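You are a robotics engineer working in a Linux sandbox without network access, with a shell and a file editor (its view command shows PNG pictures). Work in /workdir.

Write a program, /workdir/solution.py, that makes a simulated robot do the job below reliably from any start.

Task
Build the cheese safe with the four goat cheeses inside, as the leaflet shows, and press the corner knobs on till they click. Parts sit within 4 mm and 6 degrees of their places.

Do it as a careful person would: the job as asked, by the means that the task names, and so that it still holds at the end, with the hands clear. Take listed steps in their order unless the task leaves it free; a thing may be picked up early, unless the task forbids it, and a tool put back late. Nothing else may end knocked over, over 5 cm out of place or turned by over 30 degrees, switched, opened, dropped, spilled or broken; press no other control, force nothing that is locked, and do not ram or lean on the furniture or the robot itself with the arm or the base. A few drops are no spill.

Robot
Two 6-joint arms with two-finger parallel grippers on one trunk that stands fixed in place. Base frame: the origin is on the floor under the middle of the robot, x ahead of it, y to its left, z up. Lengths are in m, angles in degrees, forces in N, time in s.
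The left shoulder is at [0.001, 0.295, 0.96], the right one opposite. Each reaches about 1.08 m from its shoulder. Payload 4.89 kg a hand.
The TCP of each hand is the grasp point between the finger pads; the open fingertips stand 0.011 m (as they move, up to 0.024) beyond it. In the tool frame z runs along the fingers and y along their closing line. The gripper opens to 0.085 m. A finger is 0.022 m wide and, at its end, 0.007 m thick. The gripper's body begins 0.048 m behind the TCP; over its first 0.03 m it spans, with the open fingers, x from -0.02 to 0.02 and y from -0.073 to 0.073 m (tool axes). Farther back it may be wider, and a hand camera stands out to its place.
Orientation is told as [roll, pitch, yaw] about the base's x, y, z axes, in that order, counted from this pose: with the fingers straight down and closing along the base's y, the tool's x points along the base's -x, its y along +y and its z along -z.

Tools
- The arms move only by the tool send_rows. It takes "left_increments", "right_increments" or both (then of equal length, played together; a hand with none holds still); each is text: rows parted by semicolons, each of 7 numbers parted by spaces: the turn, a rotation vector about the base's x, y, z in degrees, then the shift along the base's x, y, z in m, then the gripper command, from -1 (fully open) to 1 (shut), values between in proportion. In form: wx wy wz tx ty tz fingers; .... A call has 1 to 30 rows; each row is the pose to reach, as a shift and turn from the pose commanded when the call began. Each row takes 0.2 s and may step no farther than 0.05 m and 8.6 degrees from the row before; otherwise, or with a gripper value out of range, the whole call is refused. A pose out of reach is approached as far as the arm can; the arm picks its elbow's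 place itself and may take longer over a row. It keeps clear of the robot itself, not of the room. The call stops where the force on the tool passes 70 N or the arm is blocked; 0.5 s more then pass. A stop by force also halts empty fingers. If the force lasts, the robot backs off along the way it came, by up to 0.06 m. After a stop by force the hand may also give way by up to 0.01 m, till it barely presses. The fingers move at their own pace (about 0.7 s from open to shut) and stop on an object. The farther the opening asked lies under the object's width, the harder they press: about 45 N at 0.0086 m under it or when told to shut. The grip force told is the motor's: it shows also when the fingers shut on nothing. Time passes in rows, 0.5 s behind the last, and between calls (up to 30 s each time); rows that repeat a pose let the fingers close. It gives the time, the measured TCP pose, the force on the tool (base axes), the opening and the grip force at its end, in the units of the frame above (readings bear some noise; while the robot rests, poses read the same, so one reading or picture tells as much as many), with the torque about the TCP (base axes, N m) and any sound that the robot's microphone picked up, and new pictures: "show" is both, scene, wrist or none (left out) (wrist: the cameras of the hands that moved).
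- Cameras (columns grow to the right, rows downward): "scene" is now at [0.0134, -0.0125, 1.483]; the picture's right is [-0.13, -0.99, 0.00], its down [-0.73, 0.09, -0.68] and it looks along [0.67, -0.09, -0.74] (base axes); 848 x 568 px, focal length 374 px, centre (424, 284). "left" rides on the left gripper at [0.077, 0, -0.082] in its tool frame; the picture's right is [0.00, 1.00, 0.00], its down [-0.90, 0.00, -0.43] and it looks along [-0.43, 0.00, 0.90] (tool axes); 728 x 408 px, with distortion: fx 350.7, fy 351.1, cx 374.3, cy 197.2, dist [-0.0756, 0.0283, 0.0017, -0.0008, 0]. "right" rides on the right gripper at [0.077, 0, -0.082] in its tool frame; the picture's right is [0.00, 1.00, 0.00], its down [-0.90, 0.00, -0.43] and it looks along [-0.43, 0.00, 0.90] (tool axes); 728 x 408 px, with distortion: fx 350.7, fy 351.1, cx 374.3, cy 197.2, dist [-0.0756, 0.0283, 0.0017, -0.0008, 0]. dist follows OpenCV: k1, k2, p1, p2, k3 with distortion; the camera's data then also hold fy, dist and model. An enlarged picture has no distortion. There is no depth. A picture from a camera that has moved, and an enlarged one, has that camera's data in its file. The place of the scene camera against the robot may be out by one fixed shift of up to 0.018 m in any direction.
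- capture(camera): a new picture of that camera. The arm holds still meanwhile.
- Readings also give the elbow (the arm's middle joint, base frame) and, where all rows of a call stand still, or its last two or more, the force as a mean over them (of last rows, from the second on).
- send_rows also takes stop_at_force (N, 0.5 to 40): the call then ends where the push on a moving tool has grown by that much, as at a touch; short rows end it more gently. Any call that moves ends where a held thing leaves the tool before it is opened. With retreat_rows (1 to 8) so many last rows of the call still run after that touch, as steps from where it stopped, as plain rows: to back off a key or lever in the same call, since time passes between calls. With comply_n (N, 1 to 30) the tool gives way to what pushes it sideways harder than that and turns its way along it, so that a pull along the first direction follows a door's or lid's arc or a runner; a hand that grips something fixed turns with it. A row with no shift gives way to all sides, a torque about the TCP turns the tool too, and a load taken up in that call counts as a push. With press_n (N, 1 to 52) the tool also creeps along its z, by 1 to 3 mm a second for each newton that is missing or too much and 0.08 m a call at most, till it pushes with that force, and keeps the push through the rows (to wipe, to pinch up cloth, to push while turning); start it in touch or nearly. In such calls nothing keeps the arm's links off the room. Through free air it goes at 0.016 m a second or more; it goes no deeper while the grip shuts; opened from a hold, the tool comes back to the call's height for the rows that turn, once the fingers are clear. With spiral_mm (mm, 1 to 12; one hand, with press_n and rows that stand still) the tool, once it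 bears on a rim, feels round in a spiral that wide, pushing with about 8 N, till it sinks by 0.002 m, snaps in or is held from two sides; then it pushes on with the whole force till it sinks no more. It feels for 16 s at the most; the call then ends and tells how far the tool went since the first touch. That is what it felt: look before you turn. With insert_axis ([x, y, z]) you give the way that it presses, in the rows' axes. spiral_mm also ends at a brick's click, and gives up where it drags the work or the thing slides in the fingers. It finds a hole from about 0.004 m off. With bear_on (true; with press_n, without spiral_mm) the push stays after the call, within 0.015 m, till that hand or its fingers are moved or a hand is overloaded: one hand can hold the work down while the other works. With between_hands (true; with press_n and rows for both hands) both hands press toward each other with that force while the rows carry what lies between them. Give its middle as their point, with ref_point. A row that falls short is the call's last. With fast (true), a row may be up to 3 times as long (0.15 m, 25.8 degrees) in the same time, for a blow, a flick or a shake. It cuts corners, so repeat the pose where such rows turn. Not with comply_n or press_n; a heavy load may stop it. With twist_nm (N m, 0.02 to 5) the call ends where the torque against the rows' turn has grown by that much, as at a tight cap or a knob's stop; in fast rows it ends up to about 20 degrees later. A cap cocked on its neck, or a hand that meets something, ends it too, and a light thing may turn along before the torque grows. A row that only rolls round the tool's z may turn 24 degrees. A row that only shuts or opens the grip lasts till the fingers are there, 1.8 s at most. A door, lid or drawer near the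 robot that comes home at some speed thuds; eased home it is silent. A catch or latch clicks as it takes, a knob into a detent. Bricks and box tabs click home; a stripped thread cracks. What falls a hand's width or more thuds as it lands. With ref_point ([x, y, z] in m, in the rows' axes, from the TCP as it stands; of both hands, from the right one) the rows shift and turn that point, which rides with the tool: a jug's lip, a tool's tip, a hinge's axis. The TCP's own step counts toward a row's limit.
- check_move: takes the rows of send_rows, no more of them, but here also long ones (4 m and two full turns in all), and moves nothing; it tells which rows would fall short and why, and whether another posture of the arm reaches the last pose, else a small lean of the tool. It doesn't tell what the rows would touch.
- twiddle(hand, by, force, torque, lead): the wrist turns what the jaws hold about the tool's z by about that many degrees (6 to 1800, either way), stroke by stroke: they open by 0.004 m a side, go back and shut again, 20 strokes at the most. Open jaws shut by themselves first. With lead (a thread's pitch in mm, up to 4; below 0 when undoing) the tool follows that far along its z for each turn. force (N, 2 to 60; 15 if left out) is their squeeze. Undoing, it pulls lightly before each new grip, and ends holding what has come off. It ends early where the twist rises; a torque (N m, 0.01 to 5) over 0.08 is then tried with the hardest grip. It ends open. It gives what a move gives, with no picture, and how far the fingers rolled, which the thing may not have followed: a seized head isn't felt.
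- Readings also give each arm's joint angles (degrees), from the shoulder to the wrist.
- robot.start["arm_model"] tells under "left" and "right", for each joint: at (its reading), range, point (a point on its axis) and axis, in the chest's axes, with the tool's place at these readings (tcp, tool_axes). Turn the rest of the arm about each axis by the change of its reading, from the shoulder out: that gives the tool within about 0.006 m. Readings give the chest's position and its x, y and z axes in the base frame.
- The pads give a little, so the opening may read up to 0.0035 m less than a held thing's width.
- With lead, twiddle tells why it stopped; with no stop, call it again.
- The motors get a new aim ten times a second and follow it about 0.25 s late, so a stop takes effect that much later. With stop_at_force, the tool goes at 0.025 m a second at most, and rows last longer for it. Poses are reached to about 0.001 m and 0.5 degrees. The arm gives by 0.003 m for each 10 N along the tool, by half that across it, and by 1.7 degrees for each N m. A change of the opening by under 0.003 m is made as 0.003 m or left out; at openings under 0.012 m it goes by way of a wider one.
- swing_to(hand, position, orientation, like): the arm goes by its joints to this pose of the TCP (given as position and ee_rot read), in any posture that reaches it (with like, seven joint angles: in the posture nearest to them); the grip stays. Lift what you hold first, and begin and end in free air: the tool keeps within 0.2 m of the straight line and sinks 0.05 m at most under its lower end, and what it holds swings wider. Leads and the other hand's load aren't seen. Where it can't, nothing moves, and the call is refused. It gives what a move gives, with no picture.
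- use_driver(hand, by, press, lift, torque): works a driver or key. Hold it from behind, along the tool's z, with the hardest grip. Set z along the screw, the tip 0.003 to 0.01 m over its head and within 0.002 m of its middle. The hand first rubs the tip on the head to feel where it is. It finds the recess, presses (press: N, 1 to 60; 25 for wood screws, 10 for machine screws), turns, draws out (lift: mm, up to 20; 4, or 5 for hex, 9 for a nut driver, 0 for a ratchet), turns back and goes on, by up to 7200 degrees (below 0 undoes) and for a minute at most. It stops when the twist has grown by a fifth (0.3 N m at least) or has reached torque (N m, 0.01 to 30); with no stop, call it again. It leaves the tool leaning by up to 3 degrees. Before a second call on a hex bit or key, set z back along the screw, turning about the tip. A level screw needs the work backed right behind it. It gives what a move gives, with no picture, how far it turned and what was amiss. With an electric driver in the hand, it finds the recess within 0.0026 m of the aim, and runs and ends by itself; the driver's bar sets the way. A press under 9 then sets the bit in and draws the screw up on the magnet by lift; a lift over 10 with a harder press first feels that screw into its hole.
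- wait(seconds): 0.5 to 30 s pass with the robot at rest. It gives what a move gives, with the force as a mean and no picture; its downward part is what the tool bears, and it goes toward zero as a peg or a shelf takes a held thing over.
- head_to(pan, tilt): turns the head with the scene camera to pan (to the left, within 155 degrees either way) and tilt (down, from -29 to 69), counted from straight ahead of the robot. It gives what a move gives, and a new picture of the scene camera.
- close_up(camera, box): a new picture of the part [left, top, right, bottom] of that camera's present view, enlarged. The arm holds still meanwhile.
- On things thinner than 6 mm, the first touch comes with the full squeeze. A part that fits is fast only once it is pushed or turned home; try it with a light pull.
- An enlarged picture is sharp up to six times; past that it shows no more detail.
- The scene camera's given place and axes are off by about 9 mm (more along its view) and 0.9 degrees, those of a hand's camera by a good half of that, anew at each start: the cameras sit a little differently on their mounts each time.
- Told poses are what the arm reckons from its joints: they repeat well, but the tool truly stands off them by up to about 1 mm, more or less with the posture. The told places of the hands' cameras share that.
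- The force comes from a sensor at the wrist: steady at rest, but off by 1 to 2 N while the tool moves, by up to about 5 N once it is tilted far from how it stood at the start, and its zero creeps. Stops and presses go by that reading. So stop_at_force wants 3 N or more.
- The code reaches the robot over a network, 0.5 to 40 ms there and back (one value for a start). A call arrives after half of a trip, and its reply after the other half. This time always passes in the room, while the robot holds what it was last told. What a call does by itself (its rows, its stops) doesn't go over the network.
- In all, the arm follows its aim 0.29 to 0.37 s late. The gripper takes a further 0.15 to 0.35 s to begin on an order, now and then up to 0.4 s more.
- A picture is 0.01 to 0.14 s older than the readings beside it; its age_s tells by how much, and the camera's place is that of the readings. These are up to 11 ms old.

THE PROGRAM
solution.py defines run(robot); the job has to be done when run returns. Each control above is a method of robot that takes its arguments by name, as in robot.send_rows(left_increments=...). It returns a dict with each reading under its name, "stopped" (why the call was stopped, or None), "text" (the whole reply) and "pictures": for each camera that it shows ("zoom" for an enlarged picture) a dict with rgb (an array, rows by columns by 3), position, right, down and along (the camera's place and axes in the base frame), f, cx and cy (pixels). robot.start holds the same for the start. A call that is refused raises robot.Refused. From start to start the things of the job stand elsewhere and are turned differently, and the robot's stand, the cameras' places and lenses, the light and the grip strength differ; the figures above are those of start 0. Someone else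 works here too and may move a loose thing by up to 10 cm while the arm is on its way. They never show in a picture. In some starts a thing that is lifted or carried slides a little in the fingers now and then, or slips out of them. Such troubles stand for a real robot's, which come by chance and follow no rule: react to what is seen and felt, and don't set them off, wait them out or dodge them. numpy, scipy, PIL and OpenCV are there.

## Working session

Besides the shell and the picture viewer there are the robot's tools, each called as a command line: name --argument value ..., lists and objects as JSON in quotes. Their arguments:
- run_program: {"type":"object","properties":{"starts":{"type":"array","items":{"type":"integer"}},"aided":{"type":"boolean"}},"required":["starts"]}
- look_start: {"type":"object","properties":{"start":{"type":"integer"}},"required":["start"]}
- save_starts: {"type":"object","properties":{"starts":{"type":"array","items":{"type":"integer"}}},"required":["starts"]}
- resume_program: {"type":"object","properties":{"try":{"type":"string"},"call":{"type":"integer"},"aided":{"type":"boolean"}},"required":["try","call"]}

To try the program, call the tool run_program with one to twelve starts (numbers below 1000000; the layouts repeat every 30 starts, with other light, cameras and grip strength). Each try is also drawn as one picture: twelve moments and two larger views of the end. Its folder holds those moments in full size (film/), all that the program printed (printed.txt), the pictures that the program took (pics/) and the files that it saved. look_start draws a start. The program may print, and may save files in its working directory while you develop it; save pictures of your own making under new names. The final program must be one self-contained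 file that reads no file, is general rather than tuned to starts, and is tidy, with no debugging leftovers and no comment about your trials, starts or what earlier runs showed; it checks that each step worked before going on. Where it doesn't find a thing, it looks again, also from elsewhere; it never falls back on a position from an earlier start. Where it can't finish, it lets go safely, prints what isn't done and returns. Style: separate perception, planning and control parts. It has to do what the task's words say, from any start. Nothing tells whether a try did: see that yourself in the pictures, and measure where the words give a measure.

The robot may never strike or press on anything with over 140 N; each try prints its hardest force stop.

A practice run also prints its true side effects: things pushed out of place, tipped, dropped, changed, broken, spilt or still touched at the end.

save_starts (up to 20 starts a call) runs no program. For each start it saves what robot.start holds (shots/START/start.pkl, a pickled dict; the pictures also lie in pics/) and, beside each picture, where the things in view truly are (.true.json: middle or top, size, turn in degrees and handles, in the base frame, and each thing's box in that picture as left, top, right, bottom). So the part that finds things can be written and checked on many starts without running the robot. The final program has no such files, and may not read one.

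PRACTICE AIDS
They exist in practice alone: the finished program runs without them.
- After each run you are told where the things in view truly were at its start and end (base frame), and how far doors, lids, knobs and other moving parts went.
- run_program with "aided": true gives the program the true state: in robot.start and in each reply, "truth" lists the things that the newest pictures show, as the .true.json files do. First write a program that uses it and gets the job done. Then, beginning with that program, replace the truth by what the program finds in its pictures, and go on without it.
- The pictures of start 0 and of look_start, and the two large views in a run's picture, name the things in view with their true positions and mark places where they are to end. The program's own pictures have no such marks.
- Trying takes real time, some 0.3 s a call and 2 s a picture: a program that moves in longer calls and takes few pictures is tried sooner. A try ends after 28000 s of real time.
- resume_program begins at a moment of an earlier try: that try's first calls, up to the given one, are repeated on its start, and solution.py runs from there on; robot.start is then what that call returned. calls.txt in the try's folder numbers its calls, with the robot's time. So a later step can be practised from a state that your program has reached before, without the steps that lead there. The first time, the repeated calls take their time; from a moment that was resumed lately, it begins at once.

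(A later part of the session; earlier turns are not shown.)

```bash
cd /workdir; cat /tmp/mockall.txt | grep -v '^mount\|^found'; ls runs/009_start305 runs/009_start305/film; sed -n '/built 9/,$p' runs/009_start306/log.txt | cut -c1-260
```

```text
== 1
The cheese safe is built.
end: calls 182 t 242.89999999999986 cpu 92
MOCK RESULT all in place clicks 4
== 2
The cheese safe is built.
end: calls 182 t 243.89999999999992 cpu 70
MOCK RESULT all in place clicks 4
== 3
Trying again: no knob could be taken.
The cheese safe is built.
end: calls 256 t 300.1999999999998 cpu 78
MOCK RESULT all in place clicks 4
== 4
Trying again: no knob could be taken.
Trying again: no knob could be taken.
Trying again: no knob could be taken.
Trying again: no knob could be taken.
Trying again: no knob could be taken.
Trying again: no knob could be taken.
Trying again: no knob could be taken.
Trying again: no knob could be taken.
Stopped because no knob could be taken. Not in place: 1 x knob.
end: calls 618 t 585.4999999999985 cpu 185
MOCK RESULT [('knob', np.float64(0.173))] clicks 3
== 5
The cheese safe is built.
end: calls 182 t 244.0999999999999 cpu 63
MOCK RESULT all in place clicks 4
== 6
The cheese safe is built.
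end: calls 182 t 243.8999999999999 cpu 68
MOCK RESULT all in place clicks 4
== 7
The cheese safe is built.
end: calls 182 t 243.8999999999999 cpu 68
MOCK RESULT all in place clicks 4
== 8
The cheese safe is built.
end: calls 182 t 244.49999999999986 cpu 78
MOCK RESULT all in place clicks 4
== 9
The cheese safe is built.
end: calls 186 t 252.89999999999986 cpu 75
MOCK RESULT all in place clicks 4
== 10
The cheese safe is built.
end: calls 182 t 242.89999999999992 cpu 69
MOCK RESULT all in place clicks 4
== 11
The cheese safe is built.
end: calls 182 t 244.29999999999987 cpu 74
MOCK RESULT all in place clicks 4
== 12
The cheese safe is built.
end: calls 182 t 244.29999999999987 cpu 70
MOCK RESULT all in place clicks 4
== 13
The cheese safe is built.
end: calls 189 t 250.79999999999984 cpu 73
MOCK RESULT all in place clicks 4
== 14
The cheese safe is built.
end: calls 182 t 245.89999999999986 cpu 70
MOCK RESULT all in place clicks 4
== 15
The cheese safe is built.
end: calls 182 t 243.49999999999983 cpu 74
MOCK RESULT all in place clicks 4
== 16
The cheese safe is built.
end: calls 182 t 248.4999999999999 cpu 78
MOCK RESULT all in place clicks 4
== 17
The cheese safe is built.
end: calls 182 t 244.89999999999986 cpu 75
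MOCK RESULT all in place clicks 4
== 18
The cheese safe is built.
end: calls 182 t 244.6999999999999 cpu 73
MOCK RESULT all in place clicks 4
== 19
The cheese safe is built.
end: calls 182 t 243.4999999999999 cpu 75
MOCK RESULT all in place clicks 4
== 20
The cheese safe is built.
end: calls 182 t 245.09999999999988 cpu 79
MOCK RESULT all in place clicks 4
== 21
The cheese safe is built.
end: calls 182 t 244.69999999999985 cpu 78
MOCK RESULT all in place clicks 4
== 22
The cheese safe is built.
end: calls 186 t 249.2999999999999 cpu 86
MOCK RESULT all in place clicks 4
== 23
The cheese safe is built.
end: calls 182 t 244.69999999999987 cpu 73
MOCK RESULT all in place clicks 4
== 24
The cheese safe is built.
end: calls 182 t 245.0999999999999 cpu 72
MOCK RESULT all in place clicks 4
== 25
The cheese safe is built.
end: calls 182 t 245.89999999999992 cpu 72
MOCK RESULT all in place clicks 4
== 26
The cheese safe is built.
end: calls 194 t 253.8999999999999 cpu 77
MOCK RESULT all in place clicks 4
== 27
The cheese safe is built.
end: calls 182 t 244.2999999999999 cpu 69
MOCK RESULT all in place clicks 4
== 28
The cheese safe is built.
end: calls 182 t 244.0999999999999 cpu 72
MOCK RESULT all in place clicks 4
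== 29
The cheese safe is built.
end: calls 182 t 245.49999999999994 cpu 68
MOCK RESULT all in place clicks 4
runs/009_start305:
calls.txt
film
film.png
log.txt
pics
printed.txt
rec.pkl
solution.py

runs/009_start305/film:
00_0s.png
01_14s.png
02_47s.png
03_67s.png
04_87s.png
05_121s.png
06_153s.png
07_195s.png
08_241s.png
09_285s.png
10_362s.png
11_415s.png
== call 94 t 198 cpu 34 built 9
  job gauze panel 0 0 180 0 0.0014
   #95 201.7 send_rows n11  [0.5147, -0.0485, 0.9172] [0.0, 0.1, -135.6] F [0.6, 0.2, 0.7] M [0.0, 0.1, 0.01] w 0.0261 0.2  
   #96 capture
  facings gauze panel [301] False
 loose gauze panel q 0.95/750 (1.2 0.5 -0.0 mm; 0.0 0.0 0.1) err(-0.9 -0.1 -1.5; yaw 0.5 tilt 0)
   #97 204.7 send_rows n2 {'stop_at_force': 4} [0.5154, -0.0465, 0.8639] [-0.2, 0.0, -135.6] F [0.4, 0.2, 0.8] M [-0.02, 0.04, 0.01] w 0.0261 0.0  
   #98 206.2 send_rows n1  [0.5154, -0.0465, 0.8639] [-0.2, 0.0, -135.6] F [0.5, 0.3, 0.7] M [-0.04, 0.05, 0.02] w 0.0066 42.1  
   #99 211.4 send_rows n21  [0.8659, -0.3161, 1.0427] [-0.2, 0.0, -135.6] F [0.3, 0.0, 0.2] M [0.01, 0.03, 0.0] w 0.0066 42.6  
   #100 capture
 held gauze panel q 0.97/779 vs grip (0.1 -0.1 -0.0 mm; -0.0 0.0 0.0) err(-0.1 0.2 -1.7; yaw 0.4 tilt 0)
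 safe q 0.93/1949 err(-1.0 -1.0 -1.5; yaw 0.4 tilt 0) part vs seat (0.1 -0.7 149.3 mm; 0.2 0.0 -0.0)
   #101 218.8 send_rows n5 {'stop_at_force': 8} [0.8649, -0.3154, 0.894] [-0.1, 0.1, -135.6] F [0.8, -0.4, 1.5] M [0.02, 0.05, 0.01] w 0.0066 42.4 stopped in row 5 (right hand): the force on the tool changed by as much as was asked; the  
  gap gauze panel (0, 0) 0.0006
   #102 220.9 send_rows n4  [0.8649, -0.3154, 0.9473] [-0.1, 0.1, -135.6] F [0.2, -0.1, 0.1] M [0.03, 0.02, -0.01] w 0.0261 0.2  
   #103 capture
 placed gauze panel 0 q 0.95/603 (-0.4 0.3 -0.1 mm; -0.0 0.0 0.0) err(-0.0 -0.4 -1.5; yaw 0.4 tilt 0)
== call 103 t 221 cpu 35 built 10
  job gauze panel 2 180 180 0 0.0264
   #104 224.3 send_rows n12  [0.4758, -0.0077, 0.9174] [0.0, 0.1, -135.6] F [0.5, 0.3, 0.5] M [-0.02, 0.06, 0.01] w 0.0261 0.1  
   #105 capture
  facings gauze panel [288] False
 loose gauze panel q 0.94/747 (0.9 0.7 -0.1 mm; 0.0 0.0 0.0) err(-1.2 0.1 -1.2; yaw 0.5 tilt 0)
   #106 227.3 send_rows n2 {'stop_at_force': 4} [0.476, -0.0072, 0.8641] [-0.1, 0.0, -135.6] F [0.4, 0.0, 0.7] M [0.02, 0.04, 0.01] w 0.0261 0.0  
   #107 228.8 send_rows n1  [0.476, -0.0072, 0.8641] [-0.1, 0.1, -135.6] F [0.3, 0.1, 0.8] M [0.02, 0.02, 0.01] w 0.0066 42.7  
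   #108 233.2 send_rows n18  [0.7605, -0.2086, 1.0428] [-0.1, 0.0, -135.6] F [0.4, 0.5, 0.3] M [-0.06, 0.06, 0.01] w 0.0066 42.2  
   #109 capture
 held gauze panel q 0.98/784 vs grip (0.5 -0.1 -0.3 mm; -0.0 -0.1 0.0) err(-0.1 -0.0 -0.8; yaw 0.4 tilt 0)
 safe q 0.97/1673 err(-0.8 -0.8 -1.6; yaw 0.5 tilt 0) part vs seat (0.6 0.1 149.2 mm; 0.0 0.0 -0.1)
   #110 240.5 send_rows n5 {'stop_at_force': 8} [0.7604, -0.2088, 0.894] [-0.1, 0.0, -135.6] F [0.1, 0.2, 2.1] M [-0.03, 0.02, 0.01] w 0.0066 42.6 stopped in row 5 (right hand): the force on the tool changed by as much as was asked; the  
  gap gauze panel (0, 0) 0.0004
   #111 242.4 send_rows n4  [0.7602, -0.2084, 0.9469] [-0.1, 0.1, -135.6] F [0.5, 0.3, -0.3] M [-0.03, 0.08, 0.01] w 0.0261 0.1  
   #112 capture
 placed gauze panel 0 q 0.98/1334 (-0.3 0.6 0.5 mm; -0.4 0.3 -0.3) err(0.3 -0.7 -1.7; yaw 0.5 tilt 0)
 placed gauze panel 2 q 0.94/609 (-0.0 0.1 -0.1 mm; 0.0 -0.0 -0.0) err(0.5 -0.1 -1.6; yaw -179.5 tilt 0)
== call 112 t 242 cpu 36 built 11
  job gauze panel 1 0 180 5 32.0108
   #113 244.7 send_rows n6  [0.5586, -0.0831, 0.9169] [0.2, -4.9, -135.4] F [1.0, -0.2, 0.9] M [0.06, 0.13, 0.0] w 0.0261 0.1  
   #114 capture
  facings gauze panel [305] False
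 loose gauze panel q 0.95/766 (0.6 0.5 -0.0 mm; 0.0 0.0 -0.1) err(-0.8 -0.3 -1.7; yaw 0.5 tilt 0)
   #115 247.7 send_rows n2 {'stop_at_force': 4} [0.5551, -0.0862, 0.8644] [0.1, -5.0, -135.4] F [0.7, 0.0, 1.3] M [0.03, 0.07, -0.01] w 0.0261 0.1  
   #116 249.2 send_rows n1  [0.5552, -0.0862, 0.8644] [0.1, -5.0, -135.4] F [0.6, -0.1, 1.4] M [0.05, 0.05, -0.02] w 0.0066 42.4  
   #117 254.5 send_rows n22  [0.8664, -0.2091, 1.0429] [0.1, -5.1, -45.4] F [0.3, 0.3, 0.1] M [-0.03, 0.05, -0.01] w 0.0066 42.0  
   #118 capture
 held gauze panel q 0.84/866 vs grip (0.8 1.1 -0.1 mm; -0.0 0.0 0.0) err(1.0 0.8 -1.3; yaw -0.4 tilt 0)
 safe q 0.96/1062 err(-0.9 -1.4 -1.3; yaw 0.5 tilt 0) part vs seat (-0.1 -0.2 148.4 mm; -0.0 0.1 0.1)
   #119 262.4 send_rows n5 {'stop_at_force': 8} [0.8674, -0.2091, 0.8946] [0.2, -5.1, -45.5] F [0.7, 0.5, 1.4] M [0.04, 0.1, -0.03] w 0.0066 42.7 stopped in row 5 (right hand): the force on the tool changed by as much as was asked; the  
  gap gauze panel (0, 0) 0.0001
   #120 264.3 send_rows n4  [0.8628, -0.2054, 0.9471] [0.2, -5.1, -45.5] F [0.6, 0.0, -0.4] M [0.04, 0.1, -0.01] w 0.0261 0.1  
   #121 capture
 placed gauze panel 0 q 0.96/671 (-0.1 0.5 0.3 mm; -0.3 0.0 -0.4) err(-0.4 -0.7 -1.8; yaw 0.4 tilt 0)
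 placed gauze panel 1 q 0.96/970 (0.2 0.0 0.1 mm; 0.1 0.0 0.1) err(0.7 1.7 -1.8; yaw 0.4 tilt 0)
 placed gauze panel 2 q 0.90/1549 (0.0 0.2 -0.1 mm; 0.1 0.0 0.0) err(1.0 -0.1 -1.9; yaw -179.6 tilt 0)
== call 121 t 264 cpu 37 built 12
  job front panel 0 0 0 0 31.4882
   #122 268.3 send_rows n14  [0.5935, -0.1275, 0.9174] [-0.2, -0.2, 44.4] F [0.3, 0.2, 0.4] M [0.0, 0.03, 0.0] w 0.0261 0.1  
   #123 capture
  facings front panel [326, 299] [0.0, 0.0]
 loose front panel q 0.90/921 (-0.0 0.3 -0.1 mm; 0.0 0.0 0.1) err(-1.3 5.2 -1.9; yaw 0.5 tilt 0)
   #124 271.3 send_rows n2 {'stop_at_force': 4} [0.5934, -0.1274, 0.8637] [-0.1, -0.1, 44.3] F [0.6, 0.5, 0.8] M [-0.05, 0.1, 0.02] w 0.0261 0.1  
   #125 272.8 send_rows n1  [0.5934, -0.1274, 0.8637] [-0.1, -0.2, 44.3] F [0.5, 0.3, 1.0] M [-0.02, 0.09, 0.02] w 0.0066 42.1  
   #126 278.2 send_rows n22  [0.7591, -0.3148, 1.0432] [0.0, -0.2, -45.6] F [0.6, 0.6, 0.6] M [-0.08, 0.1, 0.01] w 0.0066 41.9  
   #127 capture
 held front panel q 0.90/861 vs grip (1.1 -0.5 0.0 mm; 0.1 -0.1 0.0) err(0.2 4.5 -1.4; yaw 0.4 tilt 0)
 safe q 0.96/1044 err(-0.7 -1.0 -1.6; yaw 0.4 tilt 0) part vs seat (1.1 -0.8 149.7 mm; 0.1 -0.1 -0.0)
   #128 285.5 send_rows n5 {'stop_at_force': 8} [0.7597, -0.3133, 0.8939] [0.1, -0.1, -45.6] F [-0.3, 0.5, 1.6] M [0.02, -0.03, 0.01] w 0.0066 42.0 stopped in row 5 (right hand): the force on the tool changed by as much as was asked; the  
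  gap front panel (0, 0) 0.0004
   #129 287.6 send_rows n4  [0.7591, -0.3131, 0.9464] [0.1, -0.2, -45.6] F [0.5, 0.0, -0.4] M [0.03, 0.05, 0.01] w 0.0261 0.0  
   #130 capture
 placed front panel 0 q 0.93/770 (0.7 0.2 -0.3 mm; 0.1 -0.2 -0.1) err(-1.0 3.9 -1.9; yaw 0.5 tilt 0)
== call 130 t 288 cpu 38 built 13
  job roof 0 0 240 -40 46.9937
   #131 292.9 send_rows n17  [1.0443, -0.4808, 0.8227] [-0.1, 39.8, -165.3] F [0.1, 1.1, -1.4] M [-0.03, -0.06, -0.11] w 0.0499 0.2  
   #132 capture
  facings roof [666] False
 loose roof q 1.00/1490 (0.0 1.0 0.2 mm; 0.0 0.0 -0.1) err(0.9 0.3 -1.4; yaw 0.5 tilt 0)
   #133 295.8 send_rows n2 {'stop_at_force': 4} [1.0797, -0.4715, 0.781] [0.0, 39.9, -165.2] F [0.1, 0.7, -1.2] M [-0.01, -0.03, -0.06] w 0.0499 0.0  
   #134 297.3 send_rows n1  [1.0796, -0.4715, 0.7812] [0.1, 40.0, -165.2] F [0.6, 0.9, -0.9] M [-0.09, -0.13, -0.11] w 0.0277 42.8  
   #135 302.9 send_rows n20  [0.7072, -0.2893, 0.9605] [0.2, 40.1, -165.5] F [0.7, 0.7, -3.5] M [0.0, 0.01, -0.06] w 0.0277 42.7  
   #136 capture
 held roof q 0.95/1669 vs grip (0.8 0.1 0.2 mm; -0.1 0.0 -0.3) err(1.3 0.3 -0.8; yaw 0.1 tilt 0)
 safe q 0.92/480 err(0.1 0.2 -1.2; yaw 0.5 tilt 0) part vs seat (-50.4 -88.1 32.3 mm; -0.1 -0.2 -0.4)
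   #137 304.3 send_rows n3  [0.8053, -0.264, 0.961] [-0.2, 40.4, -165.3] F [0.2, 0.6, -3.4] M [0.0, -0.06, -0.07] w 0.0277 43.6  
   #138 306.9 send_rows n2 {'stop_at_force': 12} [0.8053, -0.2636, 0.9291] [-0.1, 40.8, -165.2] F [0.2, 0.2, -0.5] M [-0.01, -0.22, -0.1] w 0.0277 42.9 stopped in row 2 (right hand): the force on the tool changed by as much as was asked; the  
  gap roof (0, 0) 0.001
   #139 308.5 send_rows n2 {'stop_at_force': 18} [0.8052, -0.2636, 0.929] [0.1, 40.9, -165.3] F [0.3, 1.1, -1.2] M [0.05, -0.21, -0.15] w 0.0277 43.0 stopped in row 2 (right hand): the force on the tool changed by as much as was asked; the  
  pressed roof 0.0009 0
   #140 310.5 send_rows n4  [0.7708, -0.2731, 0.9706] [-0.2, 40.4, -165.5] F [0.3, 1.2, -1.7] M [-0.05, -0.05, -0.12] w 0.0503 0.0  
   #141 capture
 placed roof 0 q 1.00/1324 (-0.1 -0.2 0.6 mm; -0.1 0.1 0.0) err(0.7 0.6 -1.3; yaw -0.2 tilt 0)
== call 141 t 310 cpu 41 built 14
  job knob 1 0 255 0 1.0277
   #142 314.9 send_rows n11  [0.642, -0.1565, 0.8226] [0.0, -0.5, -150.7] F [0.8, 0.4, 0.9] M [-0.04, 0.11, 0.02] w 0.0382 0.0  
   #143 capture
  facings knob [62] False
 loose knob q 1.00/138 (0.1 1.0 -0.0 mm; 0.0 0.0 -0.0) err(0.0 59.7 -1.1; yaw 0.5 tilt 0)
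   #144 317.9 send_rows n2 {'stop_at_force': 4} [0.6423, -0.1566, 0.7671] [0.1, -0.5, -150.7] F [0.4, 0.3, 1.1] M [-0.02, 0.05, 0.01] w 0.0382 0.1  
   #145 319.1 send_rows n1  [0.6423, -0.1567, 0.7672] [-0.3, -0.1, -150.2] F [0.3, -0.4, 1.1] M [0.07, 0.04, 0.01] w 0.0195 42.9  
   #146 323.8 send_rows n17  [0.8128, -0.3687, 0.9469] [0.1, -0.1, -150.3] F [0.4, -0.1, 0.8] M [0.03, 0.06, 0.0] w 0.0195 42.5  
   #147 capture
 held knob q 1.00/105 vs grip (0.1 -0.5 0.1 mm; -0.0 -0.0 -0.0) err(271.6 31.1 178.3; yaw 0.7 tilt 0)
 safe q 0.93/1440 err(-0.8 -1.0 -0.7; yaw 0.9 tilt 0) part vs seat (0.6 -0.5 21.8 mm; 0.1 -0.2 -0.2)
   #148 326.1 send_rows n2 {'stop_at_force': 12} [0.8129, -0.3677, 0.9252] [0.0, -0.3, -150.3] F [-0.6, 0.3, 0.5] M [0.05, 0.09, 0.01] w 0.0195 42.9 stopped in row 2 (right hand): the force on the tool changed by as much as was asked; the  ['heard: snap']
  gap knob (0, 0) 0.0001
   #149 328.1 send_rows n2 {'stop_at_force': 36} [0.814, -0.3676, 0.9243] [0.1, 0.1, -150.3] F [0.0, 0.4, 3.8] M [0.08, 0.03, -0.02] w 0.0195 42.3 stopped in row 2 (right hand): the force on the tool changed by as much as was asked; the  
  pressed knob -0.0008 0
   #150 330.2 send_rows n4  [0.813, -0.3675, 0.9784] [0.1, 0.1, -150.3] F [0.6, 0.7, 0.5] M [-0.08, 0.08, 0.01] w 0.0382 0.0  
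   #151 capture
 placed knob 1 q 1.00/138 (-0.2 0.0 -0.0 mm; -0.0 0.0 -0.0) err(270.2 31.0 157.6; yaw 0.7 tilt 0)
== call 151 t 330 cpu 43 built 15
  job knob 0 0 255 0 0.0824
   #152 334.1 send_rows n12  [0.598, -0.1992, 0.8219] [-0.1, -0.2, -150.3] F [0.4, 0.5, 0.9] M [-0.06, 0.05, 0.02] w 0.0382 0.1  
   #153 capture
  facings knob [62] False
 loose knob q 1.00/138 (0.3 0.8 -0.0 mm; 0.0 0.0 -0.0) err(0.0 -0.6 -1.1; yaw 0.5 tilt 0)
   #154 337.0 send_rows n2 {'stop_at_force': 4} [0.5998, -0.1982, 0.7672] [-0.1, -0.2, -150.3] F [0.6, 0.8, 1.1] M [-0.11, 0.08, 0.0] w 0.0382 0.0  
   #155 338.5 send_rows n1  [0.5998, -0.1982, 0.7671] [-0.1, -0.2, -150.3] F [0.3, 0.9, 1.0] M [-0.12, 0.03, 0.0] w 0.0195 42.7  
   #156 341.9 send_rows n13  [0.7068, -0.2615, 0.9459] [0.0, -0.2, -150.3] F [-0.1, 0.7, 0.3] M [-0.09, -0.02, 0.0] w 0.0195 42.8  
   #157 capture
 held knob q 0.95/111 vs grip (0.2 -0.8 0.3 mm; 0.0 -0.0 -0.0) err(-0.3 -0.8 -2.1; yaw 0.7 tilt 0)
 safe q 0.99/886 err(-0.6 -1.1 -0.6; yaw 0.5 tilt 0) part vs seat (0.1 -1.6 20.7 mm; 0.2 -0.1 0.2)
   #158 344.2 send_rows n2 {'stop_at_force': 12} [0.7079, -0.2604, 0.9251] [-0.1, -0.1, -150.4] F [0.4, 0.8, 0.6] M [-0.08, 0.06, -0.01] w 0.0195 42.8 stopped in row 2 (right hand): the force on the tool changed by as much as was asked; the  ['heard: snap']
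  gap knob (0, 0) -0.0001
   #159 346.1 send_rows n2 {'stop_at_force': 36} [0.7085, -0.26, 0.9241] [0.1, 0.1, -150.5] F [-0.6, 0.1, 4.0] M [0.01, 0.04, -0.03] w 0.0195 43.0 stopped in row 2 (right hand): the force on the tool changed by as much as was asked; the  
  pressed knob -0.0011 0
   #160 348.0 send_rows n4  [0.7077, -0.2606, 0.9786] [0.1, -0.5, -150.5] F [-0.2, 0.2, 0.0] M [-0.01, -0.03, 0.0] w 0.0382 0.1  
   #161 capture
 placed knob 0 q 1.00/141 (-0.6 0.3 -0.1 mm; -0.0 0.0 0.0) err(0.1 -0.8 -1.9; yaw -0.4 tilt 0)
 placed knob 1 q 0.97/180 (0.4 0.0 -0.2 mm; 0.0 -0.0 0.0) err(150.1 -0.8 -1.9; yaw -0.4 tilt 0)
== call 161 t 348 cpu 44 built 16
  job knob 3 0 315 5 8.0225
   #162 352.6 send_rows n14  [0.6368, -0.231, 0.8225] [0.0, -5.2, -90.6] F [0.4, -0.2, 1.1] M [0.07, 0.04, 0.01] w 0.0382 0.1  
   #163 capture
  facings knob [39] False
 loose knob q 0.83/141 (0.5 0.6 -0.0 mm; 0.0 0.0 -0.0) err(-65.5 -33.7 -160.3; yaw -0.5 tilt 0)
   #164 355.6 send_rows n2 {'stop_at_force': 4} [0.6378, -0.2359, 0.7682] [0.1, -5.2, -90.7] F [-0.1, -0.1, 0.8] M [0.06, -0.01, 0.01] w 0.0382 0.1  
   #165 356.8 send_rows n1  [0.6378, -0.2359, 0.7682] [0.1, -5.2, -90.7] F [-0.1, -0.1, 0.6] M [0.05, -0.01, 0.01] w 0.0199 42.6  
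   #166 361.1 send_rows n16  [0.8134, -0.1552, 0.9482] [0.1, -5.1, -90.3] F [0.4, 0.4, 0.7] M [-0.03, 0.05, 0.02] w 0.0199 42.9  
   #167 capture
 held knob q 1.00/120 vs grip (0.6 -0.8 -0.0 mm; -0.1 -0.1 0.0) err(0.9 147.3 19.5; yaw -0.3 tilt 0)
 safe q 0.87/2988 err(-0.0 -1.2 -1.2; yaw 0.6 tilt 0) part vs seat (0.3 -1.4 22.3 mm; 0.1 -0.1 0.1)
   #168 363.5 send_rows n2 {'stop_at_force': 12} [0.8143, -0.1541, 0.926] [0.3, -5.1, -90.2] F [0.3, -0.1, 0.2] M [0.05, 0.03, 0.03] w 0.0199 43.2 stopped in row 2 (right hand): the force on the tool changed by as much as was asked; the  ['heard: snap']
  gap knob (0, 0) 0.0001
   #169 365.2 send_rows n2 {'stop_at_force': 36} [0.8149, -0.154, 0.9247] [0.3, -4.9, -90.2] F [-2.5, -1.0, 36.1] M [0.03, 0.29, 0.0] w 0.0199 42.4  
  pressed knob -0.0012 0
   #170 368.0 send_rows n4  [0.8142, -0.1501, 0.9594] [0.1, -4.8, -90.2] F [0.6, 0.1, 0.2] M [0.02, 0.07, -0.02] w 0.0378 0.1  
   #171 368.9 send_rows n1  [0.8146, -0.1488, 0.9787] [-0.1, -5.3, -90.2] F [0.2, 0.0, 0.7] M [0.02, 0.01, 0.0] w 0.0378 0.0  
   #172 capture
 placed knob 0 q 0.00/0 (0.0 0.0 0.0 mm; 0.0 0.0 -0.0) err(-0.1 -1.2 -2.3; yaw -0.5 tilt 0)
 placed knob 1 q 0.00/0 (0.0 0.0 0.0 mm; 0.0 0.0 -0.0) err(149.9 -1.2 -2.3; yaw -0.5 tilt 0)
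 placed knob 3 q 1.00/87 (-0.3 0.1 0.0 mm; -0.0 -0.0 0.0) err(-0.1 148.8 -2.3; yaw -0.5 tilt 0)
== call 172 t 369 cpu 46 built 17
  job knob 2 0 15 5 7.9931
   #173 373.8 send_rows n13  [0.6746, -0.1923, 0.8237] [-0.2, -5.2, -30.7] F [0.1, 0.3, 0.9] M [-0.01, 0.03, 0.01] w 0.0378 0.1  
   #174 capture
  facings knob [63] False
 loose knob q 1.00/141 (-0.3 -0.1 -0.1 mm; 0.0 0.0 -0.0) err(-65.9 25.8 -160.1; yaw -0.5 tilt 0)
   #175 376.8 send_rows n2 {'stop_at_force': 4} [0.6785, -0.1947, 0.7685] [-0.1, -5.3, -30.7] F [0.4, 0.1, 0.6] M [0.02, 0.05, 0.02] w 0.0378 0.0  
   #176 378.1 send_rows n1  [0.6785, -0.1947, 0.7685] [-0.1, -5.3, -30.7] F [0.6, 0.0, 0.4] M [0.04, 0.08, 0.02] w 0.0195 43.3  
   #177 384.1 send_rows n20  [0.9172, -0.2629, 0.9481] [-0.1, -5.3, -30.7] F [0.2, 0.8, 0.6] M [-0.11, 0.03, 0.01] w 0.0195 43.1  
   #178 capture
 held knob q 1.00/117 vs grip (0.9 -0.6 -0.3 mm; 0.0 -0.1 0.0) err(150.4 148.4 19.1; yaw -0.7 tilt 0)
 safe q 0.99/928 err(0.0 -1.2 -0.7; yaw 0.6 tilt 0) part vs seat (1.4 -0.9 21.2 mm; -0.1 0.0 -0.3)
   #179 386.4 send_rows n2 {'stop_at_force': 12} [0.9172, -0.261, 0.9268] [0.0, -5.6, -30.7] F [0.1, -0.2, -0.5] M [0.06, 0.06, 0.01] w 0.0195 43.2 stopped in row 2 (right hand): the force on the tool changed by as much as was asked; the  ['heard: snap']
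  gap knob (0, 0) -0.0001
   #180 388.2 send_rows n2 {'stop_at_force': 36} [0.9174, -0.2608, 0.9248] [0.2, -6.2, -30.6] F [-1.6, -1.1, 30.2] M [-0.18, 0.15, 0.04] w 0.0195 42.9  
  pressed knob -0.0021 0
   #181 390.9 send_rows n4  [0.9116, -0.2584, 0.9606] [-0.1, -5.5, -30.6] F [0.5, 0.1, 0.0] M [0.0, 0.09, -0.01] w 0.0382 0.0  
   #182 391.8 send_rows n1  [0.912, -0.2575, 0.9791] [0.1, -5.9, -30.6] F [0.0, 0.3, 0.0] M [-0.03, 0.01, 0.0] w 0.0382 0.2  
   #183 capture
 placed knob 0 q 0.00/0 (0.0 0.0 0.0 mm; 0.0 0.0 -0.0) err(1.3 -1.1 -2.4; yaw -0.5 tilt 0)
 placed knob 1 q 0.93/183 (0.0 -0.4 0.1 mm; 0.0 -0.0 -0.0) err(151.3 -1.1 -2.4; yaw -0.5 tilt 0)
 placed knob 2 q 1.00/141 (0.3 0.2 -0.3 mm; 0.0 -0.0 -0.0) err(151.3 148.9 -2.4; yaw -0.5 tilt 0)
 placed knob 3 q 0.00/0 (0.0 0.0 0.0 mm; 0.0 0.0 -0.0) err(1.3 148.9 -2.4; yaw -0.5 tilt 0)
   #184 393.9 send_rows n6  [0.7747, -0.273, 1.04] [0.1, -0.1, 14.7] F [0.1, 0.3, 0.8] M [-0.02, 0.03, 0.0] w 0.085 0.0  
   #185 capture
 placed knob 0 q 0.97/111 (-0.9 0.6 -0.0 mm; 0.0 0.0 0.0) err(1.3 -1.8 -2.3; yaw -0.4 tilt 0)
 placed knob 1 q 0.95/66 (-0.3 0.3 -0.1 mm; -0.0 -0.0 0.0) err(151.3 -1.8 -2.3; yaw -0.4 tilt 0)
 placed knob 2 q 1.00/90 (0.1 0.9 -0.0 mm; 0.0 -0.0 0.0) err(151.3 148.2 -2.3; yaw -0.4 tilt 0)
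 placed knob 3 q 1.00/63 (-0.6 1.2 0.2 mm; -0.0 0.0 0.0) err(1.3 148.2 -2.3; yaw -0.4 tilt 0)
end: calls 185 t 393.9 cpu 49
```

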